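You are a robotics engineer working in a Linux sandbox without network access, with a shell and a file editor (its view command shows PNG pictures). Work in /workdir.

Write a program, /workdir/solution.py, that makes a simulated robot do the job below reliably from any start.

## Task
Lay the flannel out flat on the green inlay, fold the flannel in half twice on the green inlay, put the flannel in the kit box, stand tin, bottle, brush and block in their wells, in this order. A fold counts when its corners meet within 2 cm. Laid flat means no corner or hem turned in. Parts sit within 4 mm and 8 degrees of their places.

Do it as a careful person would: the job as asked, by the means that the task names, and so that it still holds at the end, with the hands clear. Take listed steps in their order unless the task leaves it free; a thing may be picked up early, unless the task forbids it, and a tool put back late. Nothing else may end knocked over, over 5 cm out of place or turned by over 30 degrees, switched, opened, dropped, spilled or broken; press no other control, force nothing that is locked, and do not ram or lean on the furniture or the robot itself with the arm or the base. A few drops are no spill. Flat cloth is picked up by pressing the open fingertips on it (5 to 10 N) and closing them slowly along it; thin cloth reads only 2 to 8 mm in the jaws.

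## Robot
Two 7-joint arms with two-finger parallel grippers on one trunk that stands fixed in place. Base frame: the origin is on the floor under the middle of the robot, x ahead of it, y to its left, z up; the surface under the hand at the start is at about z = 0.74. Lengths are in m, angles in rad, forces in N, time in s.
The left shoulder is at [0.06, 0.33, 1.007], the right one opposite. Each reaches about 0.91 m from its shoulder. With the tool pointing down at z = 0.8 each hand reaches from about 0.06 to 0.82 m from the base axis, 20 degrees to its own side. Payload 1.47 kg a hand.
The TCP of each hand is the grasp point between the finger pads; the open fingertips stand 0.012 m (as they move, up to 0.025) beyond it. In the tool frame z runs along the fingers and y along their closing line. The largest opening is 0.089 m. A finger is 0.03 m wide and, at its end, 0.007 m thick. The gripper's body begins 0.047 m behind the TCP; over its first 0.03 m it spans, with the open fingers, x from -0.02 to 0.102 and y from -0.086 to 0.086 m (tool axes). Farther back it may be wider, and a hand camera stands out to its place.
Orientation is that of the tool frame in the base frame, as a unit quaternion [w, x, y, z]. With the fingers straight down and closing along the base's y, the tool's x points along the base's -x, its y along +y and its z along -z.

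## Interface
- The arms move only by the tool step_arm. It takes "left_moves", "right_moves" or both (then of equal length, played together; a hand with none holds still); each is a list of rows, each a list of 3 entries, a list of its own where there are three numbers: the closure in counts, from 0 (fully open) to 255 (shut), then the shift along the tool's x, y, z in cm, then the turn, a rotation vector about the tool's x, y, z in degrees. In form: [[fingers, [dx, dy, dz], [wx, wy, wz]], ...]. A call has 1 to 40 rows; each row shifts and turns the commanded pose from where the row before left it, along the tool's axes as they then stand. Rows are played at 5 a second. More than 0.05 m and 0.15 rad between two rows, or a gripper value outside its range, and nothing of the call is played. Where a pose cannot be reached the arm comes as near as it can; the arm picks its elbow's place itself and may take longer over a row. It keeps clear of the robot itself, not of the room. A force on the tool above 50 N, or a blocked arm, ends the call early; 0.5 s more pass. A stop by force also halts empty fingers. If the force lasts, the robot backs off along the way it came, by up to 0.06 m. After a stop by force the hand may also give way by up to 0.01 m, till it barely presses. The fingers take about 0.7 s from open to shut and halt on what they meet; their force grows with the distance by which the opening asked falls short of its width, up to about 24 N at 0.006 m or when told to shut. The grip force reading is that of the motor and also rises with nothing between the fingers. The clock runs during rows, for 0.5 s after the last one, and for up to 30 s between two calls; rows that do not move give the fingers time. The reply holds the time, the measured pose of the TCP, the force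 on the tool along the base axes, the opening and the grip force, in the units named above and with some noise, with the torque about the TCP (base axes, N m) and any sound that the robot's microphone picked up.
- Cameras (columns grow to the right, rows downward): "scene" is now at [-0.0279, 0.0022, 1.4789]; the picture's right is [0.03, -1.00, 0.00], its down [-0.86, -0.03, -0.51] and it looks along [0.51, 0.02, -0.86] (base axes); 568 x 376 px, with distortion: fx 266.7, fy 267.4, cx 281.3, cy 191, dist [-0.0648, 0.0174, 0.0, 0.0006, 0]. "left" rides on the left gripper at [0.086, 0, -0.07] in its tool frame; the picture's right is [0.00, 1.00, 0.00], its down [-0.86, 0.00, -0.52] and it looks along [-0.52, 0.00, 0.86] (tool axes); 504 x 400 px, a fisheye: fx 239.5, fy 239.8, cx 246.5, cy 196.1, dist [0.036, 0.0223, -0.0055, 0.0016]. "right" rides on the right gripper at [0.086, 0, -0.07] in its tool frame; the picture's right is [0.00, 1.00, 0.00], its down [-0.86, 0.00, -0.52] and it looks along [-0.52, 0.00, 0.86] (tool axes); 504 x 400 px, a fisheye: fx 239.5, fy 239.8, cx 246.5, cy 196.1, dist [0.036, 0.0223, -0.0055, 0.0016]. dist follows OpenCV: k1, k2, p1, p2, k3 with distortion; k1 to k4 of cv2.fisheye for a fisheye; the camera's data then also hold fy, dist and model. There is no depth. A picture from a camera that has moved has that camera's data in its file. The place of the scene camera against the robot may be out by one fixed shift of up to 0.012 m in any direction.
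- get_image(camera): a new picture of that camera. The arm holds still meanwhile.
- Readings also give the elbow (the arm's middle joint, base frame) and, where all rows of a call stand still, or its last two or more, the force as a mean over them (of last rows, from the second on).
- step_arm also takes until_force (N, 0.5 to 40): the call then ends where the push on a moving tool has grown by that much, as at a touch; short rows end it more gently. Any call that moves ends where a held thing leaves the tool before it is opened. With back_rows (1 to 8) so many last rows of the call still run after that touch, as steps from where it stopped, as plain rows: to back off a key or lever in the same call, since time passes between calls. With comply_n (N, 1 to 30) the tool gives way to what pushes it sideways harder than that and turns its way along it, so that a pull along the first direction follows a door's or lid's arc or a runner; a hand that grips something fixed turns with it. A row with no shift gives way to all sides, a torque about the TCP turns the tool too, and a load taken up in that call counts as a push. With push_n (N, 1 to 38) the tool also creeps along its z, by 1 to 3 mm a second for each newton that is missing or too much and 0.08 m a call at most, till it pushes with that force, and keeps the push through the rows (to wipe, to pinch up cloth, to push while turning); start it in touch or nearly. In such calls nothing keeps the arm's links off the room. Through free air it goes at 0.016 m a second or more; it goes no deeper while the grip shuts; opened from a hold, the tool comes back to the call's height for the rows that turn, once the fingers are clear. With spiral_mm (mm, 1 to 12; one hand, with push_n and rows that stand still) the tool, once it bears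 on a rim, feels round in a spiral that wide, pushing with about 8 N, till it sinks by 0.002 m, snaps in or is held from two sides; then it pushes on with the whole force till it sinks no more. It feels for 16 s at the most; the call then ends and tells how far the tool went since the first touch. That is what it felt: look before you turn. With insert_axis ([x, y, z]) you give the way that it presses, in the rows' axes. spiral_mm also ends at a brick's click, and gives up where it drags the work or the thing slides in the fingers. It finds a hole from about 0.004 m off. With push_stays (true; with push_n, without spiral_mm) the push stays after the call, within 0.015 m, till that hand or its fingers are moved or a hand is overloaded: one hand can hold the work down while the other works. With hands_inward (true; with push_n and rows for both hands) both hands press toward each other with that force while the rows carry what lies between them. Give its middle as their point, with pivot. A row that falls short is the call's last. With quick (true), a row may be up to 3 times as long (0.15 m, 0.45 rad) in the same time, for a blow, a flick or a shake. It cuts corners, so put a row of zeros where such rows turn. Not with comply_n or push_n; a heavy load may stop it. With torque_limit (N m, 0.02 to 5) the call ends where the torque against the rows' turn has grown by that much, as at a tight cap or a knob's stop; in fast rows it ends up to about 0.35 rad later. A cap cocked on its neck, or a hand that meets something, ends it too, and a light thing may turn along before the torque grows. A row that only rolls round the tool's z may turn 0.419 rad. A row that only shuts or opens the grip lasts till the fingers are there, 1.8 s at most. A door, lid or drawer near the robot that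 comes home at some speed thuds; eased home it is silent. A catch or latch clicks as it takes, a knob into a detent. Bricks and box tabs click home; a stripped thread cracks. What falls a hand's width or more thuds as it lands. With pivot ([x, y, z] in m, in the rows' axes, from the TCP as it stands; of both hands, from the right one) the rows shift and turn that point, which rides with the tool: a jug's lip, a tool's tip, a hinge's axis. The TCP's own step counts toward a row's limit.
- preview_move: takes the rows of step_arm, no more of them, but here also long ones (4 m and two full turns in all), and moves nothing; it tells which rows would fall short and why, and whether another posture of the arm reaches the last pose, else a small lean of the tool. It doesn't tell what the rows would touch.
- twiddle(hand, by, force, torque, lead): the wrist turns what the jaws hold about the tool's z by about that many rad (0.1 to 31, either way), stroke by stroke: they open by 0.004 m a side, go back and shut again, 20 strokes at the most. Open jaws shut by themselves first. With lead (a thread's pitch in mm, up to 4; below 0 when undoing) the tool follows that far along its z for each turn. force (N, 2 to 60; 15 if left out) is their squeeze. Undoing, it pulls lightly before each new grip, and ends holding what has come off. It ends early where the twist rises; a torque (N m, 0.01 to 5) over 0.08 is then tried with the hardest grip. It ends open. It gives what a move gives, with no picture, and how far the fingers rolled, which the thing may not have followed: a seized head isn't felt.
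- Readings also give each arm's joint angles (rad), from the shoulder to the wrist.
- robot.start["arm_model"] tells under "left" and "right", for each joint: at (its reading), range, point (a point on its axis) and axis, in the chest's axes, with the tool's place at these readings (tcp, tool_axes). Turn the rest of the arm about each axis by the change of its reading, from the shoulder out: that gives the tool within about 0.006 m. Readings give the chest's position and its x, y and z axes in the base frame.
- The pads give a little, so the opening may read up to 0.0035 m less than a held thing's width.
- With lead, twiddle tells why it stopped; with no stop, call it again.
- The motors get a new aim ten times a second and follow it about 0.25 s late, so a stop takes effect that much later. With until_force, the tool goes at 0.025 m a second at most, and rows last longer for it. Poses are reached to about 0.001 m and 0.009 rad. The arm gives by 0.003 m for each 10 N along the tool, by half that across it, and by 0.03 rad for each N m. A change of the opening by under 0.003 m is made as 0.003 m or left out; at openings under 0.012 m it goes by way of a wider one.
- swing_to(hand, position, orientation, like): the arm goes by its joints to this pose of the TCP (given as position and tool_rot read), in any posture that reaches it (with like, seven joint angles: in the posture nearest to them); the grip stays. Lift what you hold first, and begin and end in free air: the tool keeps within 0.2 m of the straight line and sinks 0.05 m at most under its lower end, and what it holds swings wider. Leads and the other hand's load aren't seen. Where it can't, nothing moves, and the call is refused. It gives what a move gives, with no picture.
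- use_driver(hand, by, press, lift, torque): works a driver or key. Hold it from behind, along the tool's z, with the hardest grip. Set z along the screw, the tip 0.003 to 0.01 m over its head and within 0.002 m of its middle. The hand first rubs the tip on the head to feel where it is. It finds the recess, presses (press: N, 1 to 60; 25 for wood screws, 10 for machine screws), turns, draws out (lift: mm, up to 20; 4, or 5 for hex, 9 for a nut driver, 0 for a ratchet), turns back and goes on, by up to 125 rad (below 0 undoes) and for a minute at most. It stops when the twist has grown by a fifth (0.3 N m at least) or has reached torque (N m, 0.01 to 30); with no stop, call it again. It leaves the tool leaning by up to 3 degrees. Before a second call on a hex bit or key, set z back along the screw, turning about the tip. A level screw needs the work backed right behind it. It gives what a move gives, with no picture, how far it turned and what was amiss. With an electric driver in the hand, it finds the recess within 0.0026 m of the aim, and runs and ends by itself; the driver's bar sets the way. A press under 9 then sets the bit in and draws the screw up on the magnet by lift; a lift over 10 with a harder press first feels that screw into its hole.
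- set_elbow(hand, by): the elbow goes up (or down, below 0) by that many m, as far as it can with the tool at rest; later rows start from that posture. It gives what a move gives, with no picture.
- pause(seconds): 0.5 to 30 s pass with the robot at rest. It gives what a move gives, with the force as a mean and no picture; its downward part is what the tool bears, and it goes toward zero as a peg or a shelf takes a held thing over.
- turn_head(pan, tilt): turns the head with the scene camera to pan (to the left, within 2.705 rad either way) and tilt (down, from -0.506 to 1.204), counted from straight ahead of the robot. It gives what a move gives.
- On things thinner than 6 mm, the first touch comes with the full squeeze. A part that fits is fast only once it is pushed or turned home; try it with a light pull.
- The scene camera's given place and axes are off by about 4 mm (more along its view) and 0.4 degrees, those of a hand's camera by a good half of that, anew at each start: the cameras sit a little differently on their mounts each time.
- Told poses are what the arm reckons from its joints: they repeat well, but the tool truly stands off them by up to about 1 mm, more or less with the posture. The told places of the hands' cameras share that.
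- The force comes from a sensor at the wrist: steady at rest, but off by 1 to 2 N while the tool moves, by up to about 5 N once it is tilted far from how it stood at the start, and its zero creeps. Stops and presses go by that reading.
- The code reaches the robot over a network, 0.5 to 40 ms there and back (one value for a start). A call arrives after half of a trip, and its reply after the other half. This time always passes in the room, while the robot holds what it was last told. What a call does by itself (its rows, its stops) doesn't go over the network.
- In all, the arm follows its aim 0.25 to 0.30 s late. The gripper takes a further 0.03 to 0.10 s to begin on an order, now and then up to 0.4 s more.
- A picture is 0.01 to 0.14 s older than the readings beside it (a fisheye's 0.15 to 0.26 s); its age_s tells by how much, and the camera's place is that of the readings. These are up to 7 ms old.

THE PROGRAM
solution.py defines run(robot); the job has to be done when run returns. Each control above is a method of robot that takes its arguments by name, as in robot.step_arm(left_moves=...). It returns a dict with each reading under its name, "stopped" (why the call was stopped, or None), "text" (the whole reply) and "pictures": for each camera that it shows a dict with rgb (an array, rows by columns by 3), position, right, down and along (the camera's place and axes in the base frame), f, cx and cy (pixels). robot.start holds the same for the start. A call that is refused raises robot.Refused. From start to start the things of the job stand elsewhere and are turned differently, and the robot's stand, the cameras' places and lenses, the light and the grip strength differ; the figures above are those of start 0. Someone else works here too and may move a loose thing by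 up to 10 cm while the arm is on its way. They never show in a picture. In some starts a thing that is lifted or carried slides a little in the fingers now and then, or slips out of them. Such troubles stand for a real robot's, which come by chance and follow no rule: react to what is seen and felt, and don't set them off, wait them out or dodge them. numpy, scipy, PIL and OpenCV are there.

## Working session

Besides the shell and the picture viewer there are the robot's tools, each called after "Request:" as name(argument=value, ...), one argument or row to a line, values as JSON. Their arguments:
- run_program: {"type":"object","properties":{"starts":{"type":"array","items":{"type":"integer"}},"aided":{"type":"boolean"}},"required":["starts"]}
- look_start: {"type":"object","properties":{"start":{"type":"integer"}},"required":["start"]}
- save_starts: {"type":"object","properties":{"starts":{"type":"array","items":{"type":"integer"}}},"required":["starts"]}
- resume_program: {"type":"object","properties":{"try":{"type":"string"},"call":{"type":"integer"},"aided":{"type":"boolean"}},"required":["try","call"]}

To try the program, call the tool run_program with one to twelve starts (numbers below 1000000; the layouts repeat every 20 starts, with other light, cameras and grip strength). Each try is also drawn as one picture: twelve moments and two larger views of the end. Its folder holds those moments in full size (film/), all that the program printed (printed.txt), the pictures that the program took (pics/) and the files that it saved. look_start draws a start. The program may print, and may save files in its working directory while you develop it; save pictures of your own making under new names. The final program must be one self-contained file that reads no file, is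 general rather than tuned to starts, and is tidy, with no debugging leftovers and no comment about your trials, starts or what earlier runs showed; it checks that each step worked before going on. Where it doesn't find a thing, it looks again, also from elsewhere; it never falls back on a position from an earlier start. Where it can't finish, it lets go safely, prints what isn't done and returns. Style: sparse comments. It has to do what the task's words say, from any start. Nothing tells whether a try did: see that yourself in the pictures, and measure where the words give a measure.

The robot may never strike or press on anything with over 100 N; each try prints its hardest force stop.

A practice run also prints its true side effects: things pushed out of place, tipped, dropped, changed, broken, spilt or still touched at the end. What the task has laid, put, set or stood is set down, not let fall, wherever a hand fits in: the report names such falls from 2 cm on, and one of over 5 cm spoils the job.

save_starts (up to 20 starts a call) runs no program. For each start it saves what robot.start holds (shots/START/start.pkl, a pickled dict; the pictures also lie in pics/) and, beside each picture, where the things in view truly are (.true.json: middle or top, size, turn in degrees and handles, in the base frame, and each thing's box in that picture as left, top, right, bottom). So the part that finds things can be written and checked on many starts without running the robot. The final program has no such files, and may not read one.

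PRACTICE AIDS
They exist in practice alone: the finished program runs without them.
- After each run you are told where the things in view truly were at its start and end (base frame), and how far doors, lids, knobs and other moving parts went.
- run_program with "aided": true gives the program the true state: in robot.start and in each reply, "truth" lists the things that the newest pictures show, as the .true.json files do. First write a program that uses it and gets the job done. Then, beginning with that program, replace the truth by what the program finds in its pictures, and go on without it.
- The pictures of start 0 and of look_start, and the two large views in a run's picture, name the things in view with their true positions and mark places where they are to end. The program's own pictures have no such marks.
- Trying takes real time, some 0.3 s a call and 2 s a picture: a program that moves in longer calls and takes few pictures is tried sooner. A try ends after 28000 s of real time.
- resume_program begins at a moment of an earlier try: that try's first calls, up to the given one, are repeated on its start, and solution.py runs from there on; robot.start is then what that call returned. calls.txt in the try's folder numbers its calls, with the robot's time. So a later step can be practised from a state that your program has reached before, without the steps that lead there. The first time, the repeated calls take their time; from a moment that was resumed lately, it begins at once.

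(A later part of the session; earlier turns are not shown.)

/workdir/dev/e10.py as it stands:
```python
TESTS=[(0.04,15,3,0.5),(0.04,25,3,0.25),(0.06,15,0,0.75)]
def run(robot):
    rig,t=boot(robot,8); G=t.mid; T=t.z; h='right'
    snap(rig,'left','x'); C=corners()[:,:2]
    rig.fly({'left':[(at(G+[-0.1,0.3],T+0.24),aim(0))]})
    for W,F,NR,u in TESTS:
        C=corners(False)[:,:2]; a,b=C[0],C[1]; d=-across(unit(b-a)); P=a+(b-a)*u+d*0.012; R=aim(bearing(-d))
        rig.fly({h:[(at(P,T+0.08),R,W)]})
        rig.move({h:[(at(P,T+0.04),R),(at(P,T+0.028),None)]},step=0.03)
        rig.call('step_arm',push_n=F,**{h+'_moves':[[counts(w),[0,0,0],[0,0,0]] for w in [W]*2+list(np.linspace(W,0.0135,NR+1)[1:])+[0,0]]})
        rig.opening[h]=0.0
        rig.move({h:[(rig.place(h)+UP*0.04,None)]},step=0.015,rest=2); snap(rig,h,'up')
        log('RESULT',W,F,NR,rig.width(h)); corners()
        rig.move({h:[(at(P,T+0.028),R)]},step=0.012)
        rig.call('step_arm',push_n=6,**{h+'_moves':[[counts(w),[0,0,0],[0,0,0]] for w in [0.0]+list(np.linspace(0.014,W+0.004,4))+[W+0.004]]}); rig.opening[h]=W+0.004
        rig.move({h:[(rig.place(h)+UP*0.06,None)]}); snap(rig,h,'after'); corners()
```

```bash
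cd /workdir && cat src/00_head.py && cat src/90_run.py && wc -l src/*.py
```

```text
import itertools

import cv2
import numpy as np
from scipy import ndimage, optimize
from scipy.spatial.transform import Rotation

HANDS = ('left', 'right')
SIDES = {'left': 1, 'right': -1}
EYE = np.array([0.086, 0.0, -0.07])
UP = np.array([0.0, 0.0, 1.0])


class Trouble(Exception):
    """A step could not be done."""


class Unreachable(Trouble):
    """An arm can't take a pose."""


def unit(v):
    v = np.asarray(v, float)
    return v / (np.linalg.norm(v) + 1e-12)


def norm(v):
    return float(np.linalg.norm(v))


def wrap(deg, period=360.0):
    return (deg + period / 2) % period - period / 2


def bearing(v):
    return float(np.degrees(np.arctan2(v[1], v[0])))


def toward(deg):
    return np.array([np.cos(np.radians(deg)), np.sin(np.radians(deg))])


def across(v):
    return np.array([-v[1], v[0]], float)


def at(xy, z):
    return np.array([xy[0], xy[1], z], float)


def ramp(x, zero, one):
    return np.clip((x - zero) / (one - zero), 0.0, 1.0)


def turn(rotvec):
    return cv2.Rodrigues(np.asarray(rotvec, float))[0]


def turn_of(R):
    return Rotation.from_matrix(R).as_rotvec()


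def spin(deg):
    return turn(UP * np.radians(deg))


def aim(heading, lean=(0.0, 0.0)):
    """Tool axes with the camera side toward a heading and the fingers leaning off the plumb line (degrees)."""
    tilt = turn(np.radians([lean[1], -lean[0], 0.0]))
    return tilt @ spin(heading) @ np.diag([1.0, -1.0, -1.0])


def aim_of(R):
    z = R[:, 2]
    lean = unit(z[:2]) * np.degrees(np.arctan2(norm(z[:2]), -z[2]))
    return bearing(turn(np.radians([-lean[1], lean[0], 0.0])) @ R[:, 0]), lean


def let_go_and_park(table):
    """Set down what a hand may still hold, and take both hands out of the way."""
    rig = table.rig
    for hand in HANDS:
        p = rig.place(hand)
        if rig.width(hand) - rig.opening[hand] > 0.0007 and rig.now[hand + '_finger_force'] > 3:
            rig.move({hand: [(at(p, table.z + TIP + 0.01), None)]}, 0.01, until_force=4)
            rig.grip({hand: rig.width(hand) + 0.012}, rest=3)
        if p[2] < table.z + 0.12 or rig.place(hand)[2] < table.z + 0.12:
            rig.move({hand: [(at(rig.place(hand), table.z + 0.15), None)]}, 0.02)
    table.park()


def run(robot):
    table = Table(Rig(robot))
    scene = Scene(table)
    todo = ['flannel']
    try:
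        table.find()
    except Trouble as trouble:
        print('Nothing is done:', trouble)
        return
    try:
        table.calibrate()
        scene.survey(NAMES)
        Flannel(scene).put_away()
        todo = []
        Stower(scene).stow_all()
    except (Trouble, robot.Refused) as trouble:
        todo += [name for name in NAMES if name not in scene.stowed]
        print('Not put away: %s (%s)' % (', '.join(todo), trouble))
    let_go_and_park(table)
    78 src/00_head.py
    67 src/10_cam.py
    50 src/20_kin.py
   245 src/30_rig.py
   223 src/40_table.py
    94 src/50_cloth.py
   110 src/60_box.py
   232 src/70_things.py
   149 src/72_scene.py
   278 src/75_stow.py
   261 src/80_pincers.py
   677 src/85_flannel.py
    32 src/90_run.py
  2496 total
```

```bash
cd /workdir && cat src/85_flannel.py
```

```text
CORNER = 0.024
HOOK = 0.0115
EDGE = 0.02
APART = 15.0
# Ways of the fingertips while they lay hanging cloth down: distance along the table, and height.
LAY_FOLD = [(-0.24, 0.175), (-0.24, 0.147), (-0.225, 0.135), (-0.15, 0.122), (-0.08, 0.08), (-0.025, 0.033), (0.0, 0.008)]
LAY_IN_BOX = [(-0.115, 0.095), (-0.05, 0.062), (-0.014, 0.041), (0.008, 0.028), (0.01, 0.014)]
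PATIENCE = 7800
FLIPS = [(0, 0), (0, 180), (180, 0), (180, 180)]


def fold_path(mid, angle, roll, scale=1.0):
    """The path that lays two hanging halves down with their fold at a place."""
    return [(mid + u * toward(angle - 90), scale * z, angle, roll * ramp(u, -0.2, -0.025)) for u, z in LAY_FOLD]


def ridge(a, b):
    """Pairs of spots to pinch just within two hems, each pair a little deeper."""
    return [(a - inset * unit(a - b), b + inset * unit(a - b)) for inset in (0.013, 0.018, 0.024)]


class Flannel:
    """Lays the flannel flat, folds it twice and puts it in the box."""

    def __init__(self, scene):
        self.scene, self.table, self.rig = scene, scene.table, scene.rig
        self.hands = Pincers(scene)
        self.home = self.work_place()
        self.let_go_at, self.thick = [], []
        self.deadline = time.time() + PATIENCE

    def work_place(self):
        """The middle of the flat flannel: as near to the right hand as the things beside the inlay allow."""
        edge = np.array([(x, -SIDE / 2, self.table.z + 0.02) for x in np.linspace(-0.17, 0.19, 19)])
        for dy in np.arange(-0.03, 0.0701, 0.01):
            home = self.table.mid + (np.clip(0.47 - self.table.mid[0], -0.06, -0.01), dy)
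            if self.scene.distance(edge + at(home, 0)).min() > 0.055:
                break
        return home

    def see(self, hand, xy, height=0.42, thickness=0.003):
        """The silhouette from straight above a place, and whether all of it shows."""
        for heading in (0, -90 * SIDES[hand], 90 * SIDES[hand]):
            cam = self.table.view(hand, xy - 0.1 * height * toward(heading), height, heading, 10.0, 0.04)
            if cam:
                mask, known = cloth_plan(self.table, cam, thickness)
                if mask.sum() * self.table.grid.cell ** 2 < 0.002:
                    break
                return Shape(self.table.grid, mask), not (grow(mask, 2) & ~known).any()
        return None, False

    def overview(self, xy=None, height=0.42, thickness=0.003):
        """The whole silhouette, looked for in other places too if it isn't at the expected one."""
        spots = [self.home if xy is None else xy, self.table.mid + (0, 0.15), self.scene.box.mid, self.table.mid]
        for spot in spots:
            for _ in range(3):
                hand = 'left' if spot[1] > self.table.low[1] + 0.08 else 'right'
                self.table.park(*set(HANDS) - {hand})
                shape, whole = self.see(hand, spot, height, thickness)
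                if shape is None:
                    break
                if whole and norm(shape.mid - spot) < 0.25 * height:
                    return shape
                spot, height = shape.mid, 0.46
            if shape:
                return shape
        raise Trouble('the flannel is not to be seen')

    def closer(self, shape, hand, tip):
        """The silhouette and a tip of it as a hovering hand sees them; no tip if it has gone."""
        mask, known = cloth_plan(self.table, self.table.look(hand))
        near = known & (np.linalg.norm(self.table.grid.xy - tip, axis=-1) < 0.09)
        if not (mask & near).any():
            return shape, None
        shape = Shape(self.table.grid, largest(np.where(near, mask, shape.mask)))
        for places, reach in (([place for place, _, _ in shape.tips(155)], 0.03), (shape.line, 0.02)):
            seen = min(places, key=lambda place: norm(place - tip), default=tip + 1)
            if norm(seen - tip) < reach:
                return shape, seen
        return shape, None

    def unmoved(self, shape, poses, thickness=0.003):
        """Whether the hovering hands see the flannel where it was."""
        for hand, (p, _) in poses.items():
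            mask, known = cloth_plan(self.table, self.table.look(hand), thickness)
            near = known & (np.linalg.norm(self.table.grid.xy - p[:2], axis=-1) < 0.11)
            if shrink((mask ^ shape.mask) & near, round(650 * thickness)).sum() * self.table.grid.cell ** 2 > 0.00015:
                return False
        return True

    def pinch_tips(self, shape, tips, offsets, headings, share, **options):
        """Pinch the flannel at some offsets from its tips, as seen from close by."""
        def poses(deeper):
            spots = {h: shape.pinch_near(tips[h] + offsets[h], across(toward(headings[h])), PINCH, share) for h in tips}
            return {h: self.hands.pose(h, xy + deeper * unit(shape.mid - xy), 0.004, headings[h]) for h, xy in spots.items()}

        tips = dict(tips)
        if not self.hands.hover(poses(0.0)):
            return False
        for hand in tips:
            shape, tips[hand] = self.closer(shape, hand, tips[hand])
            if tips[hand] is None:
                return False
        return self.hands.pinch([poses(deeper) for deeper in (0.0, 0.005, 0.011, 0.018)], 8, **options)

    def is_thin(self, hand):
        return self.rig.width(hand) < TWO_LAYERS

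    def draw_out(self, shape, tips, inset):
        """Hang the flannel from the first thin tip that the left hand can take and draw it out across the inlay."""
        hands, way = self.hands, toward(58)
        start = self.home + (-0.12, -0.16)
        for (tip, inward, _), skew, flip in itertools.product(tips, (0, 20, -20), (0, 180)):
            heading = bearing(-inward) + flip + skew
            try:
                pinch = {'left': hands.pose('left', tip + 0.02 * inward, 0.004, heading)}
                stages = [hands.raised(pinch, 0.2)] + [
                    {'left': hands.pose('left', start + u * way, z, 58 + flip + skew)}
                    for u, z in ((0.0, 0.445), (0.13, 0.36), (0.39, 0.045), (0.45, 0.011))]
            except Unreachable:
                continue
            if abs(wrap(heading - self.rig.azimuth('left', tip))) < 160 and hands.feasible(stages, pinch):
                taken = self.is_thin if len(self.thick) < 2 else None
                if not self.pinch_tips(shape, {'left': tip}, {'left': inset * inward}, {'left': heading}, 0.62, taken=taken):
                    self.thick.append(tip)
                    return False
                self.thick = []
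                return hands.go(stages, 0.04)
        return False

    def over_edge(self, end, drop, width):
        """Paths that let hanging cloth down before the table and draw it over the edge, which unrolls its corners."""
        edge, paths = self.table.low[0] - EDGE, []
        for shift in (0.0, -0.04, -0.08, 0.04):
            def place(x):
                return np.array([x, end[1] + shift * np.clip((end[0] - x) / (end[0] - edge), 0, 1)])

            flank = np.array([at(place(x) - (0, width / 2), self.table.z + 0.01) for x in np.linspace(edge, end[0], 20)])
            if shift > 0 or self.scene.distance(flank).min() > 0.015:
                stations = [(edge - 0.04, drop + 0.06, 1), (edge - 0.04, drop - 0.05, 1), (edge + 0.35 * drop, 0.55 * drop, 0.7),
                            (min(edge + drop, end[0] - 0.06), 0.25 * drop, 0.3), (end[0] - 0.028, 0.028, 0), (end[0], 0.006, 0)]
                paths += [[(place(x), z, 90, roll * share) for x, z, share in stations] for roll in (10, 28)]
        return paths

    def paths(self, end, side, drop=0.29, width=SIDE):
        """Paths that lay hanging cloth out to an end, ahead (side 1) or toward the robot, the best first."""
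        shoulder = self.rig.chain['right'].point[0]
        farthest = shoulder[0] + np.sqrt(0.79 ** 2 - (end[1] - 0.13 - shoulder[1]) ** 2)
        run = np.array([np.clip(end[0] - side * (drop + 0.14), 0.24, farthest) - end[0], 0.0])
        way = [(1.0, drop + 0.075), (0.98, drop + 0.02), (0.55, drop - 0.055), (0.3, 0.42 * drop), (0.08, 0.022), (0.0, 0.005)]
        flat = [[(end + share * u * run, z, 90, 0.0) for u, z in way] for share in (1.0, 0.85)]
        return self.over_edge(end, drop, width) + flat if side > 0 else flat

    def hang_and_lay(self, paths, widest):
        """Lift what both hands hold, take up the slack between them and lay it out."""
        hands, rig = self.hands, self.rig
        hold = Hold(hands.poses())
        span = hold.span - 0.01
        widest = max(widest, hold.span)
        path = hands.choose(paths, widest=widest)[0]
        hold.span = span
        if path is None or not hands.go(hands.hoist(hold, path), 0.04, rest=2):
            return False
        before, hold.span = norm(rig.place('left') - rig.place('right')), widest
        rig.move(hands.ways(hands.along(hold, path[:1])), 0.02, until_force=2.0)
        hold.span = span + norm(rig.place('left') - rig.place('right')) - before - 0.002
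        if not hands.holding() or not hands.go(hands.along(hold, path)):
            return False
        self.let_go_at = [rig.place(h)[:2] for h in HANDS]
        return True

    def spread_end(self, side):
        middle = np.clip(0.46 + 0.08 * side, self.table.mid[0] - 0.055, self.table.mid[0] + 0.05)
        return np.array([middle + side * 0.113, self.home[1]])

    def spread(self, shape, tips, inward, headings, side):
        """Hang the flannel from the ends of a hem, lay it out and smooth those corners outward."""
        hands = self.hands
        taken = self.is_thin if shape.area < 0.55 * SIDE ** 2 else None
        if not self.pinch_tips(shape, tips, {h: CORNER * inward[h] for h in HANDS}, headings, 0.5, staying=inward, taken=taken):
            return False
        if not self.hang_and_lay(self.paths(self.spread_end(side), side), SIDE - 0.02):
            return False
        hands.press(HANDS, [0] + OPENING, 5, {h: 0.5 * unit((-side, -SIDES[h])) for h in HANDS})
        hands.rise(HANDS)
        return True

    def likely_corners(self, shape):
        """The tips of a heap, first those that are near and look right-angled at any scale."""
        def cost(tip):
            misfit = sum(abs(shape.cover(tip[0], radius) - 0.24) for radius in (0.03, 0.06, 0.09))
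            held = any(norm(tip[0] - spot) < 0.12 for spot in self.let_go_at)
            return misfit + 0.5 * tip[0][0] + 0.2 * held + sum(norm(tip[0] - spot) < 0.07 for spot in self.thick)

        return sorted(shape.tips(), key=cost)

    def shoulders(self, shape, held):
        """Places on the hems that run from the far tip of a drawn-out flannel, short of where they turn into its flanks."""
        reach = np.linalg.norm(shape.line - held, axis=1)
        far = shape.line[np.argmax(reach)]
        aside = (shape.line - held) @ across(unit(far - held))
        usable = (np.linalg.norm(shape.line - far, axis=1) > 0.11) & (reach > reach.max() - 0.15)
        found = []
        for side in (1, -1):
            score = np.where(usable & (side * aside > 0), side * aside + 0.45 * reach, 0)
            shoulder = shape.line[np.argmax(score)]
            if score.any():
                found.append((side * aside[np.argmax(score)], shape.nearest(shoulder + 0.008 * unit(far - shoulder))))
        return [place for _, place in sorted(found, key=lambda pair: -pair[0])]

    def open_heap(self, shape, stacked):
        """Draw the flannel out by a corner, take a hem across from it, and spread it between the two."""
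        hands = self.hands
        tips = self.likely_corners(shape)
        if stacked:
            tips.sort(key=lambda tip: tip[1] @ toward(135))
        for last in (False, True):
            if not self.draw_out(shape, tips, 0.036 * bool((stacked or self.thick) and not last)):
                return False
            held = self.rig.place('left')[:2]
            views = (self.table.view('right', held + offset, 0.34, -45, 0.0, 0.04) for offset in ((-0.11, -0.33), (-0.1, -0.38)))
            cam = next(filter(None, views), None)
            mask = cloth_plan(self.table, cam)[0] if cam else None
            if cam is None or mask.sum() < 500:
                return False
            shape = Shape(self.table.grid, mask)
            tips = sorted(shape.tips(150), key=lambda tip: -norm(tip[0] - held))
            if last or not tips or norm(tips[0][0] - held) > 0.32:
                break
            hands.release(['left'], 0.02 * toward(58))
            self.table.park('right')
        end = np.array([np.clip(0.57, self.table.mid[0] + 0.07, self.table.mid[0] + 0.17), self.home[1] + 0.03])
        paths = self.paths(end, 1, 0.31, 0.37)
        for tip in self.shoulders(shape, held):
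            heading = self.second_heading(tip, paths)
            if heading is not None and self.pinch_tips(shape, {'right': tip}, {'right': 0.0}, {'right': heading}, 0.55):
                if self.hang_and_lay(paths, 0.35):
                    hands.release(HANDS, (0.02, 0.0))
                    return True
                break
        return False

    def second_heading(self, tip, paths):
        """How the right hand can pinch a tip, so that both hands can then lay the flannel out."""
        hands, options = self.hands, {}
        for heading in bearing(self.rig.place('left')[:2] - tip) + np.array([0, 180]):
            try:
                options[heading] = {'left': hands.poses()['left'], 'right': hands.pose('right', tip, 0.004, heading)}
            except Unreachable:
                pass
        path, k = hands.choose(paths, options.values(), widest=0.35)
        return path and list(options)[k]

    def hems(self, shape, quad):
        """Pairs of tips that look like the two ends of one hem, the likeliest first."""
        corners = [(shape.nearest(corner), unit(quad.mid - corner), 90 + 2500 * gap) for corner, gap in zip(quad.corners, quad.gaps)]
        tips = shape.tips(130) if shape.area < 0.75 * SIDE ** 2 else []
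        tips += [corner for corner in corners if all(norm(corner[0] - tip[0]) > 0.03 for tip in tips)]
        found = []
        for a, b in itertools.combinations(tips, 2):
            length, bulge = norm(a[0] - b[0]), shape.bulge(a[0], b[0])
            held = sum(norm(end[0] - spot) < 0.07 for end in (a, b) for spot in self.let_go_at)
            if 0.23 < length < 0.335 and bulge < 0.04 and (held < 2 or shape.area > 0.8 * SIDE ** 2):
                cost = 8 * abs(length - SIDE + 0.004) + 6 * bulge + (abs(a[2] - 92) + abs(b[2] - 92)) / 200 + 0.2 * held
                found.append((cost, a, b))
        return [(a, b) for _, a, b in sorted(found, key=lambda hem: hem[0])]

    def plan_spread(self, shape, hems, sides=(1, -1)):
        """The first hem that the hands can take and lay out to one of some sides, as the arguments of spread."""
        hands = self.hands
        for ends in hems:
            for a, b in sorted((ends, ends[::-1]), key=lambda pair: pair[1][0][1] - pair[0][0][1]):
                e = unit(a[0] - b[0])
                side = 1 if across(e) @ (shape.mid - a[0]) > 0 else -1
< truncated lines 275-401 >
... * quad.corners[:, 0])[:2]
                blunt = [i for i in trailing if quad.gaps[i] > 0.008]
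                return self.wipe_corners(shape, quad.corners[blunt or trailing])
            shape = self.overview()
            if not self.is_open(shape):
                break
        return shape

    def fetch(self, shape):
        """Take the flannel up by its middle, to lay it anew on the inlay."""
        hands, grid = self.hands, self.table.grid
        hand = 'left' if shape.mid[1] > self.table.low[1] + 0.1 else 'right'
        inside = np.minimum(ndimage.distance_transform_edt(shape.mask) * grid.cell, 0.03)[shape.mask]
        spots = grid.xy[shape.mask]
        level = np.minimum(self.scene.distance(np.c_[spots, np.full(len(spots), self.table.z + Box.RIM)]), 0.022)
        spot = spots[np.argmax(inside + level - 0.02 * np.linalg.norm(spots - shape.mid, axis=1))]
        for heading in self.rig.azimuth(hand, spot) + np.array([0, 60, -60, 120, -120]):
            over, down, high = ({hand: hands.pose(hand, spot, z, heading)} for z in (0.034, 0.021, 0.2))
            if hands.feasible([hands.raised(over, 0.05), high], over) and hands.hover(over):
                self.rig.move(hands.ways([over]), 0.03)
                self.rig.move(hands.ways([down, hands.raised(down, -0.02)]), 0.005, until_force=4)
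                hands.pinch([{hand: hands.poses()[hand]}] * 2, 8)
                hands.go([high])
                return

    def is_open(self, shape):
        quad = Quad(shape)
        on_inlay = all(self.table.on_inlay(corner, -0.008) for corner in quad.corners)
        return on_inlay and shape.area > 0.7 * SIDE ** 2 and quad.sides.min() > 0.215 and quad.blunt < 0.06

    def is_flat(self, shape, leeway=1.0):
        quad = Quad(shape)
        misfits = np.abs(quad.sides - SIDE).max(), quad.blunt, quad.stray, np.ptp(quad.diagonals)
        return np.all(np.less(misfits, leeway * np.array([0.014, 0.009, 0.012, 0.02])))

    def smooth(self, shape):
        """Wipe open what is turned in on top, and pull out the pleats."""
        if Quad(shape).blunt < HOOK:
            shape = self.stretch(shape)
        quad = Quad(shape)
        if shape.area > 0.82 * SIDE ** 2 and quad.blunt > 0.0085:
            shape = self.wipe_corners(shape, quad.corners[quad.gaps > max(0.0085, 0.6 * quad.blunt)])
            if Quad(shape).blunt < min(HOOK, quad.blunt - 0.003):
                shape = self.stretch(shape)
        return shape

    def flatten(self, shape, stacked):
        """Work the flannel until it lies flat and square; gives its silhouette."""
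        spreads = remedies = failures = 0
        while time.time() < self.deadline:
            try:
                plan = None
                if self.is_open(shape):
                    shape = self.smooth(shape)
                    if self.is_open(shape) and self.is_flat(shape, 1 + 0.08 * remedies):
                        return shape
                    remedies += 1
                if self.is_open(shape) and shape.area > 0.82 * SIDE ** 2:
                    quad, spreads = Quad(shape), 0
                    sound = [(a, b) for a, b in self.hems(shape, quad) if max(a[2], b[2]) < 118 and norm(a[0] - b[0]) > 0.28]
                    plan = remedies % 2 and self.plan_spread(shape, sound, [1])
                    if not plan:
                        shape = self.turn_over(shape, (self.suspects(quad) or quad.corners)[0])
                if not plan and failures < 2 and shape.area > (0.42, 0.6, 9)[spreads] * SIDE ** 2:
                    plan = self.plan_spread(shape, self.hems(shape, Quad(shape)))
                spreads = spreads + 1 if plan else 0
                if plan:
                    done = self.spread(shape, *plan)
                elif failures < 4 and self.table.on_inlay(shape.mid, 0.04):
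                    done = self.open_heap(shape, stacked)
                else:
                    done = self.fetch(shape)
            except Unreachable:
                done = False
            failures, stacked = 0 if done else (failures + 1) % 5, False
            if not done:
                self.hands.abandon(self.home)
            shape = self.overview()
        raise Trouble('the flannel does not lie flat')

    def drape(self, shape, spots, paths, onward, double=False):
        """Pinch a ridge up between two spots, lay the flannel along one of some paths, and let it go."""
        hands, e, options = self.hands, unit(np.subtract(*spots[0])), []
        apart = APART if double else 0.0
        for flips in [(0, 180)] if double else FLIPS:
            try:
                options.append([{h: hands.pose(h, xy, 0.003, bearing(e) + flip, -SIDES[h] * apart * e)
                                 for h, xy, flip in zip(HANDS, ends, flips)} for ends in spots])
            except Unreachable:
                pass
        path, k = hands.choose(paths, [tries[0] for tries in options], apart)
        if path is None:
            return False
        ready = hands.hover(options[k][0], WIDEST if double else PINCH) and self.unmoved(shape, options[k][0], 0.003 + 0.002 * double)
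        if ready and (hands.gather(options[k]) if double else hands.pinch(options[k], 9)):
            hold, path = Hold(hands.poses(), apart), hands.choose(paths, apart=apart)[0]
            if path and hands.go(hands.hoist(hold, path), 0.03, rest=2) and hands.go(hands.along(hold, path), 0.028):
                hands.release(HANDS, onward)
                return True
        hands.abandon(self.home)
        return False

    def fold_once(self, shape):
        quad = Quad(shape)
        k = quad.facing(toward(88))
        ends = quad.middles[[k, k - 2]] + 0.004 * across(unit(quad.middles[k] - quad.mid))
        mid, onward = self.home + (0.01, 0) + 0.06 * toward(-65), toward(-65)
        self.drape(shape, ridge(*ends), [fold_path(mid, 25, 15)], 0.02 * onward)
        return self.overview(mid - 0.06 * onward, 0.42, 0.005)

    def fold_twice(self, shape):
        quad = Quad(shape)
        k = min(np.argsort(quad.sides)[2:], key=lambda side: -quad.middles[side] @ toward(115))
        e = across(unit(quad.middles[k - 1] - quad.middles[k - 3]))
        e *= np.sign(e @ toward(115))
        hem, fold = (quad.middles[i] + 0.001 * across(e) for i in (k, k - 2))
        spots = [(hem - inset * e, fold + 0.013 * e) for inset in (0.015, 0.01, 0.02)]
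        mid = np.array([max(0.52, self.table.low[0] + 0.17), self.home[1] - 0.05])
        if self.drape(shape, spots, [fold_path(mid, 90, roll, 0.83) for roll in (30, 22, 12, 0)], (0.02, 0), True):
            self.pat(mid + (0.036, 0), toward(90))
        return self.overview(mid - (0.035, 0), 0.26, 0.006)

    def astride(self, mid, e, z):
        """Poses of both hands near the two ends of a line across the folded flannel."""
        return {h: self.hands.pose(h, mid + SIDES[h] * 0.066 * e, z, bearing(SIDES[h] * e), -SIDES[h] * APART * e) for h in HANDS}

    def pat(self, fold, e):
        """Smooth a standing fold down with the shut fingers."""
        hands = self.hands
        stages = [hands.raised(self.astride(fold + u * across(e), e, 0.004), z, 0.0)
                  for u, z in ((0.035, 0.06), (0.03, 0.022), (0.012, 0.012), (0.004, 0.003))]
        if hands.feasible(stages, margin=-0.006):
            self.rig.move(hands.ways(stages[:1]), 0.03)
            self.rig.move(hands.ways(stages[1:]), 0.012, rest=1)
            hands.lift(HANDS, 0.07)

    def is_folded(self, shape, times):
        """Whether the silhouette is about that of a flannel folded so many times."""
        quad = Quad(shape)
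        short, long = np.sort(quad.sides).reshape(2, 2)
        if times == 2:
            return short[0] > 0.135 and long[1] < 0.19 and shape.area > 0.2 * SIDE ** 2
        over = np.r_[2 * (short - SIDE / 2), long - SIDE]
        return over.min() > -0.02 and over.max() < 0.025 and np.ptp(short) < 0.0075 and quad.blunt < 0.016 and quad.stray < 0.014

    def loose_corner(self, quad):
        return int(np.argmax(quad.outward @ toward(135)))

    def stagger(self, shape):
        """How far layers of the twice folded flannel stick out, where 1 is the most with corners that meet."""
        quad = Quad(shape)
        k = self.loose_corner(quad)
        over = quad.sides[[k - 1, k]] - SIDE / 2 - (0.005, 0.0)
        return max(quad.gaps[k] / 0.0072, over.max() / 0.0115)

    def square_up(self, shape):
        """Close the jaws across the four loose corners, which draws the layers together."""
        hands, quad = self.hands, Quad(shape)
        k = self.loose_corner(quad)
        poses = {'left': hands.pose('left', quad.corners[k] - 0.016 * quad.outward[k], 0.005, bearing(-quad.outward[k]))}
        if hands.fits(poses) and hands.hover(poses, SQUARING[0]) and self.unmoved(shape, poses, 0.006):
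            hands.descend(poses, SQUARING[0])
            hands.press(['left'], SQUARING, 4)
            hands.lift(['left'], 0.06)
        return self.overview(shape.mid, 0.26, 0.006)

    def fold(self, shape, leeway):
        shape = self.fold_once(shape)
        for _ in range(3):
            if self.is_folded(shape, 1):
                shape = self.fold_twice(shape)
        for enough in (0.45, 0.7, 0.9):
            if self.is_folded(shape, 2) and enough < self.stagger(shape) < 1.75 * leeway:
                shape = self.square_up(shape)
        return shape

    def box_angle(self):
        """The direction of those walls of the box that run from right to left."""
        return wrap(self.scene.box.yaw - 85, 90) + 85

    def way_to_box(self, hold, start, before=(), pinch=None):
        """Stages that carry the hanging flannel to the box, stages that slide it in over the near rim, and their direction."""
        hands, box = self.hands, self.scene.box
        bay, angles = box.world(Box.BAY), self.box_angle() + np.array([0, 5, -5, 10, -10])
        margins = [0.006] if pinch else [0.002, -0.006]
        for margin, angle, height, sway, roll in itertools.product(margins, angles, (0.17, 0.22), (0, 10, 18), (0, 15, 30)):
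            onward = toward(angle - 90)
            lifted, over = (start, height, hold.angle, roll), (bay + LAY_IN_BOX[0][0] * onward, height, angle, roll)
            try:
                carry = [*before, hands.pair(hold, *lifted), *hands.glide(hold, lifted, over, sway)]
                lay = [hands.pair(hold, bay + u * onward, z, angle, roll * share, sway)
                       for (u, z), share in zip(LAY_IN_BOX, (1.0, 0.6, 0.3, 0.0, 0.0))]
            except Unreachable:
                continue
            loosened = {h: (p + at(0.034 * onward, 0), R) for h, (p, R) in lay[-1].items()}
            if hands.feasible([*carry, *lay, loosened], pinch, margin):
                return carry, lay, onward
        raise Unreachable('the box is out of reach')

    def has_left(self, edge, outward):
        """Whether a pinch has drawn every layer away from the line on which an edge lay."""
        masks = (cloth_plan(self.table, self.table.look(hand), 0.005)[0] for hand in HANDS)
        return all(np.sum((self.table.grid.xy[mask] - edge) @ outward > -0.015) < 25 for mask in masks)

    def into_box(self, shape, attempt):
        """Gather the folded flannel next to its fold, lay it in the box and smooth the gather out."""
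        hands, quad = self.hands, Quad(shape)
        k = quad.facing(toward(180))
        e = unit(quad.corners[k] - quad.corners[k - 3])
        back = across(e)
        poses = self.astride(quad.middles[k] + (0.107, 0.101, 0.105)[attempt] * unit(quad.mid - quad.middles[k]), e, 0.006)

        def way(hold, pinch=None):
            return self.way_to_box(hold, hold.mid + 0.04 * back, [hands.pair(hold, hold.mid + 0.02 * back, 0.09, hold.angle)], pinch)

        def taken():
            return attempt == 2 or (self.rig.width('left') < 0.0085 and self.has_left(quad.middles[k], back))

        way(Hold(poses, APART), poses)
        if not (hands.hover(poses, WIDE) and self.unmoved(shape, poses, 0.008) and hands.bunch(poses, taken)):
            return False
        hold = Hold(hands.poses(), APART)
        hold.span -= 0.002
        carry, lay, onward = way(hold)
        while hands.go(carry, 0.04):
            if not self.scene.box_moved():
                if hands.go(lay[:-2], 0.025) and hands.go(lay[-2:], 0.02, until_force=12):
                    hands.press(HANDS, loosening(0.068), 7, {h: -onward for h in HANDS})
                    hands.lift(HANDS, 0.08)
                    return True
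                break
            now = Hold(hands.poses())
            hold.angle = now.angle
            carry, lay, onward = self.way_to_box(hold, now.mid)
        return False

    def is_in_box(self, shape, leeway):
        """Whether the flannel lies in its bay, with no layer trailing out of its near edge."""
        box, onward = self.scene.box, toward(self.box_angle() - 90)
        reach = np.percentile(np.abs(box.local(shape.line) - Box.BAY), 96, axis=0)
        ahead, aside = (shape.line - box.world(Box.BAY)) @ onward, (shape.line - shape.mid) @ across(onward)
        near = (np.abs(aside) < 0.064) & ((shape.line - shape.mid) @ onward < 0)
        ragged = np.ptp(ahead[near] - np.polyval(np.polyfit(aside[near], ahead[near], 1), aside[near]))
        neat = ragged < 0.014 * leeway and -np.percentile(ahead, 2) < 0.073 + 0.02 * leeway
        return neat and np.all(reach < Box.BAY_HALF + 0.008) and shape.area > 0.15 * SIDE ** 2

    def carry_over(self, shape):
        """Move the folded flannel to the box; gives its silhouette, wherever it then lies."""
        for attempt in range(3):
            if not (self.table.on_inlay(shape.mid, 0.06) and self.is_folded(shape, 2)):
                break
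            self.scene.find_box()
            try:
                laid = self.into_box(shape, attempt)
            finally:
                self.hands.abandon(self.home)
            if laid:
                return self.overview(self.scene.box.world(Box.BAY), 0.3, IN_BOX)
            shape = self.overview(shape.mid, 0.26, 0.006)
        return shape

    def put_away(self):
        """Flatten, fold and box the flannel, all over again for as long as a check fails."""
        shape, stacked = self.overview(), False
        while time.time() < self.deadline:
            shape = self.flatten(shape, stacked)
            leeway = np.interp(self.rig.now['t'], [600, 1800, 2800], [1.0, 1.25, 2.5])
            shape = self.fold(shape, leeway)
            stagger = self.stagger(shape)
            if stagger < leeway:
                shape = self.carry_over(shape)
                if self.is_in_box(shape, leeway):
                    if stagger > 1.25 or not self.is_in_box(shape, 1.25):
                        print('The corners of the flannel may not meet within 2 cm')
                    return
            stacked = self.is_folded(shape, 2)
        raise Trouble('the flannel is not folded in the box')
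```

```bash
cd /workdir && cat dev/drycloth.py; cat /tmp/e10.py
```

```text
import sys,time
exec(open('/workdir/dev/dry.py').read())
src=open('/workdir/dev/plancheck.py').read(); exec(src[src.index('FULL='):src.index('for n in')])
def poly(t,P):
    m=np.zeros(t.grid.shape,np.uint8); cv2.fillPoly(m,[np.int32(np.round(t.grid.index(np.array(P))))[:,::-1]],1); return Shape(t.grid,m>0)
def rect(t,c,a,b,ang,skew=0): return poly(t,[c+toward(ang)*u*a/2+across(toward(ang))*(v*b/2+u*skew) for u,v in((1,1),(-1,1),(-1,-1),(1,-1))])
Flannel.closer=lambda s,shape,h,tip:(shape,tip); Flannel.unmoved=lambda *a:True; RELEASE=1
for nm in('pull','drape'):
    def w(s,*a,f=getattr(Flannel,nm),nm=nm,**k):
        x=f(s,*a,**k)
        if not x: out.append('NO'+nm)
        return x
    setattr(Flannel,nm,w)
_ab=Pincers.abandon
def ab(s,h): out.append('ABANDON'); _ab(s,h)
Pincers.abandon=ab
_go=Pincers.go
def go(s,st,*a,**k):
    r=_go(s,st,*a,**k); LE.append(max(norm(aim_of(x[h][1])[1]) for x in st for h in x))
    if not r: out.append('GOFAIL')
    return r
Pincers.go=go
import os
SD=[(1,-1)]
_ch=Pincers.choose
def ch(s,paths,pinches=(None,),*a,**k):
    p,i=_ch(s,paths,pinches,*a,**k)
    if list(pinches)==[None] and p: out.append('[%s]'%('E%d,%d'%(p[0][3],100*(p[0][0][1]-p[-1][0][1])) if p[0][3] else 'flat%d'%p[-1][3]))
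    return p,i
Pincers.choose=ch
if os.environ.get('WHY'):
    _re=Rig.rehearse
    def re(s,poses,q=None,cl=None):
        g,e=_re(s,poses,q,cl)
        if cl and g<=0.006:
            qq=dict(q); op=dict(s.opening)
            for k,stage in enumerate(zip(*poses.values())):
                bad=None
                for h,(p,R,w) in zip(poses,stage):
                    x=s.chain[h].solve(p,R,qq[h],rounds=10); op[h]=w
                    if x is None or not s.chain[h].allows(x): bad=('limit',h,x if x is None else np.round(x,2)); break
                    qq[h]=x
                    if cl(h,x,w)<=0.006: bad=('scene',h)
                if not bad and s.off_wall('right',qq['right'])<=0.002: bad=('wall',np.round(qq['right'],2))
                if not bad and s.room(qq,op)<=0.006: bad=('arms',)
                if bad: print('   why',n,len(out),k,'/',len(poses[h]),round(g,3),*bad,[np.round(x[0],2) for x in stage]); break
        return g,e
    Rig.rehearse=re
    _fl=Rig.fly
    def fl(s,ways,**k):
        a={h:(np.round(s.place(h),2),round(aim_of(s.axes(h))[0])) for h in HANDS}; x=_fl(s,ways,**k)
        if not x: print('   nofly',n,len(out),a,{h:(np.round(w[-1][0],2),round(aim_of(w[-1][1])[0])) for h,w in ways.items()})
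        return x
    Rig.fly=fl
    _rc=Rig.reach
    def rc(s,h,place,hd,lean=(0,0),along=None):
        try: return _rc(s,h,place,hd,lean,along)
        except Unreachable:
            if along is None: print('   unreach',n,len(out),h,np.round(place(aim(hd,lean)),2),round(hd))
            raise
    Rig.reach=rc
for n in (map(int,sys.argv[1:]) if sys.argv[1:] else range(20)):
    r=Dry(n); r.thin=True; rig=Rig(r); t=Table(rig); t.survey(t.read(Cam(r.start['pictures']['scene']),'scene')); t.park(); tr=truth(n); sc=Scene(t); t.look=lambda h:True
    c=np.array(tr['kit box']['centre'][:2]); k=np.array(tr['kit box top']['top'][:2]); sc.box=Box(c,bearing(c-k)-90,t.z)
    sc.things={k.name:true_thing(k,tr[FULL[k.name]],n) for k in KINDS}; out=[]; f=Flannel(sc); f.is_thin=lambda h:True; G=t.mid; H=f.home; t0=time.time()
    def step(name,fn,shape,xy=H,h=0.42):
        global cloth_plan,LE
        LE=[0]; cloth_plan=lambda *a:(shape.mask,np.ones_like(shape.mask)); f.overview(xy,h); ta=r.t
        try: x=fn(shape)
        except Unreachable: x='UNREACH'
        out.append('%s%s(%d,%ds)'%(name,'' if x is True or isinstance(x,Shape) or x is None else ' '+str(x).upper(),max(LE),r.t-ta))
    def heap(s,m=1):
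        global cloth_plan
        A=H+(-0.12,-0.16)+0.45*toward(58); cone=poly(t,[A,A-toward(58+m*17)*0.29,A-toward(58)*0.39,A-toward(58-m*10)*0.28]); cloth_plan=lambda *a:(cone.mask,None); return f.open_heap(s,False)
    def spread(away):
        def fn(s):
            f.let_go_at=[p for p,_,_ in s.tips() if (p-s.mid)@toward(away)>0]; plan=f.plan_spread(s,f.hems(s,Quad(s))[:1 if s.area>0.07 else 2],SD[0])
            return bool(plan) and f.spread(s,*plan)
        return fn
    sc.box_moved=lambda:False
    if os.environ.get('BOX'):
        step('f1',f.fold_once,rect(t,H,.312,.312,3)); c=H+(0.01,0); step('f2',f.fold_twice,rect(t,c,.312,.158,25),c)
        c=np.array([max(0.52,t.low[0]+0.17)-0.055,H[1]-0.05]); step('jog',lambda s:(f.square_up(s),None)[1],rect(t,c,.16,.16,0),c,0.26); step('box',lambda s:f.into_box(s,False),rect(t,c,.16,.16,0),c,0.26); b=sc.box.world(Box.BAY); step('in',lambda s:bool(f.is_in_box(s,1)),rect(t,b,.16,.16,sc.box.yaw),b,0.3)
        print(n,np.round(G,2),' '.join(out),'short',r.short,'gap %.3f'%r.worst,'%.0fs'%(time.time()-t0),flush=True); continue
    for m in(1,-1): step('heap',lambda s:heap(s,m),poly(t,[G+(-0.18,-0.05),G+(-0.05,0.07),G+(0.13,0),G+(0,-0.05)])); E=np.mean(f.let_go_at,0); sd=1 if E[0]>G[0] else -1; f.let_go_at=[]; step('kite%d'%sd,spread(90-90*sd),poly(t,[E+(0,0.19),E+(-sd*0.28,0.07),E+(-sd*0.13,-0.21),E+(0,-0.14)]))
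    if os.environ.get('KITE'): print(n,' '.join(out),flush=True); continue
    for nm,away,ang in(('near',0,0),('far',180,0),('L',-60,30),('R',60,-30),): step(nm,spread(away),rect(t,H,.312,.312,ang) if ang==0 else rect(t,H+(0.02,0),.312,.312,ang))
    SD[0]=[1]
    for nm,away in(('Rhem',90),('Lhem',-90)): step(nm,spread(away),rect(t,H+(0.01,0),.312,.312,5))
    SD[0]=(1,-1)
    if os.environ.get('SPR'): c=H+(0.01,0); step('f2',f.fold_twice,rect(t,c,.312,.158,25),c); print(n,np.round(G,2),' '.join(out),'short',r.short,'gap %.3f'%r.worst,'%.0fs'%(time.time()-t0),flush=True); continue
    E=np.array([np.clip(0.57,G[0]+0.01,G[0]+0.08),H[1]+0.05]); step('tri',spread(0),poly(t,[E+(0,0.21),E+(-0.225,0),E+(0,-0.21)]))
    for sk in(0.01,-0.01): step('sq',f.stretch,rect(t,H,.312,.312,0,sk))
    for k in range(4): step('p%d'%k,lambda s:next((str(u) for u in(0,.35) for P in [(Quad(s).corners-0.026*Quad(s).outward)[[k,k-3]]] if f.pull(s,P+u*(s.mid-P.mean(0)),0.02)),False),rect(t,H,.312,.312,0)); t.park()
    for k in range(2): step('m%d'%k,lambda s:f.pull(s,(Quad(s).middles*0.87+0.13*s.mid)[k::2],0.02),rect(t,H,.312,.312,0)); t.park()
    for k in range(4): step('w%d'%k,lambda s:f.wipe_open(s,Quad(s),k) or f.rig.opening['left']>0.07 or f.rig.opening['right']>0.07,rect(t,H,.312,.312,0)); t.park()
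    for sx in(1,-1): step('turn%d'%sx,lambda s:f.turn_over(s,H+(sx*0.15,0.15)),rect(t,H,.312,.312,-5*sx))
    step('f1',f.fold_once,rect(t,H,.312,.312,3))
    c=H+(0.01,0); step('f2',f.fold_twice,rect(t,c,.312,.158,25),c)
    c=np.array([max(0.52,t.low[0]+0.17)-0.055,H[1]-0.05]); step('jog',lambda s:(f.square_up(s),None)[1],rect(t,c,.16,.16,0),c,0.26); step('box',lambda s:f.into_box(s,False),rect(t,c,.16,.16,0),c,0.26); b=sc.box.world(Box.BAY); step('in',lambda s:bool(f.is_in_box(s,1)),rect(t,b,.16,.16,sc.box.yaw),b,0.3)
    step('fetch',lambda s:f.fetch(s) or f.hands.holding(['right']),rect(t,b,.16,.16,sc.box.yaw),b); _ab(f.hands,H)
    print(n,np.round(G,2),round(H[1]-G[1],2),' '.join(out),'short',r.short,'gap %.3f'%r.worst,'sw',r.swings,'%.0fs'%(time.time()-t0),flush=True)
exec(open('/tmp/ed.py').read())
F='85_flannel.py'
sub('50_cloth.py',"""    on_inlay = np.all((grid.xy > table.low + 0.006) & (grid.xy < table.high - 0.006), -1)
""","""    on_inlay = np.all((grid.xy > table.low + 0.006) & (grid.xy < table.high - 0.006), -1) & (height < IN_BOX)
""")
sub('50_cloth.py',"SIDE = 0.312\n","SIDE = 0.312\nIN_BOX = 0.012\n")
sub('80_pincers.py',"def bunch(self, poses, particular):","def bunch(self, poses, taken):")
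sub('80_pincers.py',"> 0.0022 and (0.0042 < self.rig.width('left') < 0.0085 or not particular):","> 0.0022 and taken():")
sub(F,"def into_box(self, shape, particular):","def into_box(self, shape, attempt):")
sub(F,"quad.middles[k] + 0.107 * unit(quad.mid - quad.middles[k]), e, 0.006)","quad.middles[k] + (0.107, 0.101, 0.105)[attempt] * unit(quad.mid - quad.middles[k]), e, 0.006)")
sub(F,"""        way(Hold(poses, APART), poses)
""","""        def taken():
            return attempt == 2 or (self.rig.width('left') < 0.0085 and self.has_left(quad.middles[k], back))

        way(Hold(poses, APART), poses)
""")
sub(F,"hands.bunch(poses, particular)","hands.bunch(poses, taken)")
sub(F,"""    def into_box(self""","""    def has_left(self, edge, outward):
        \"\"\"Whether a pinch has drawn every layer away from the line on which an edge lay.\"\"\"
        masks = (cloth_plan(self.table, self.table.look(hand), 0.005)[0] for hand in HANDS)
        return all(np.sum((self.table.grid.xy[mask] - edge) @ outward > -0.015) < 25 for mask in masks)

    def into_box(self""")
cut(F,"    def is_in_box(self",None,'''    def is_in_box(self, shape, leeway):
        """Whether the flannel lies in its bay, with no layer trailing out of its near edge."""
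        box, onward = self.scene.box, toward(self.box_angle() - 90)
        reach = np.percentile(np.abs(box.local(shape.line) - Box.BAY), 96, axis=0)
        ahead, aside = (shape.line - box.world(Box.BAY)) @ onward, (shape.line - shape.mid) @ across(onward)
        near = (np.abs(aside) < 0.064) & ((shape.line - shape.mid) @ onward < 0)
        ragged = np.ptp(ahead[near] - np.polyval(np.polyfit(aside[near], ahead[near], 1), aside[near]))
        neat = ragged < 0.014 * leeway and -np.percentile(ahead, 2) < 0.073 + 0.02 * leeway
        return neat and np.all(reach < Box.BAY_HALF + 0.008) and shape.area > 0.15 * SIDE ** 2

    def carry_over(self, shape):
        """Move the folded flannel to the box; gives its silhouette, wherever it then lies."""
        for attempt in range(3):
            if not (self.table.on_inlay(shape.mid, 0.06) and self.is_folded(shape, 2)):
                break
            self.scene.find_box()
            try:
                laid = self.into_box(shape, attempt)
            finally:
                self.hands.abandon(self.home)
            if laid:
                return self.overview(self.scene.box.world(Box.BAY), 0.3, IN_BOX)
            shape = self.overview(shape.mid, 0.26, 0.006)
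        return shape

    def put_away(self):
        """Flatten, fold and box the flannel, all over again for as long as a check fails."""
        shape, stacked = self.overview(), False
        while time.time() < self.deadline:
            shape = self.flatten(shape, stacked)
            leeway = np.interp(self.rig.now['t'], [600, 1800, 2800], [1.0, 1.25, 2.5])
            shape = self.fold(shape, leeway)
            stagger = self.stagger(shape)
            if stagger < leeway:
                shape = self.carry_over(shape)
                if self.is_in_box(shape, leeway):
                    if stagger > 1.25 or not self.is_in_box(shape, 1.25):
                        print('The corners of the flannel may not meet within 2 cm')
                    return
            stacked = self.is_folded(shape, 2)
        raise Trouble('the flannel is not folded in the box')
''')
sub(F,"PATIENCE = 1500\n","PATIENCE = 7800\n")
sub(F,"while self.rig.now['t'] < PATIENCE:","while time.time() < self.deadline:")
sub(F,"""        self.let_go_at, self.thick = [], []
""","""        self.let_go_at, self.thick = [], []
        self.deadline = time.time() + PATIENCE
""")
sub(F,"0.036 * (stacked and not last)","0.036 * bool((stacked or self.thick) and not last)")
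```

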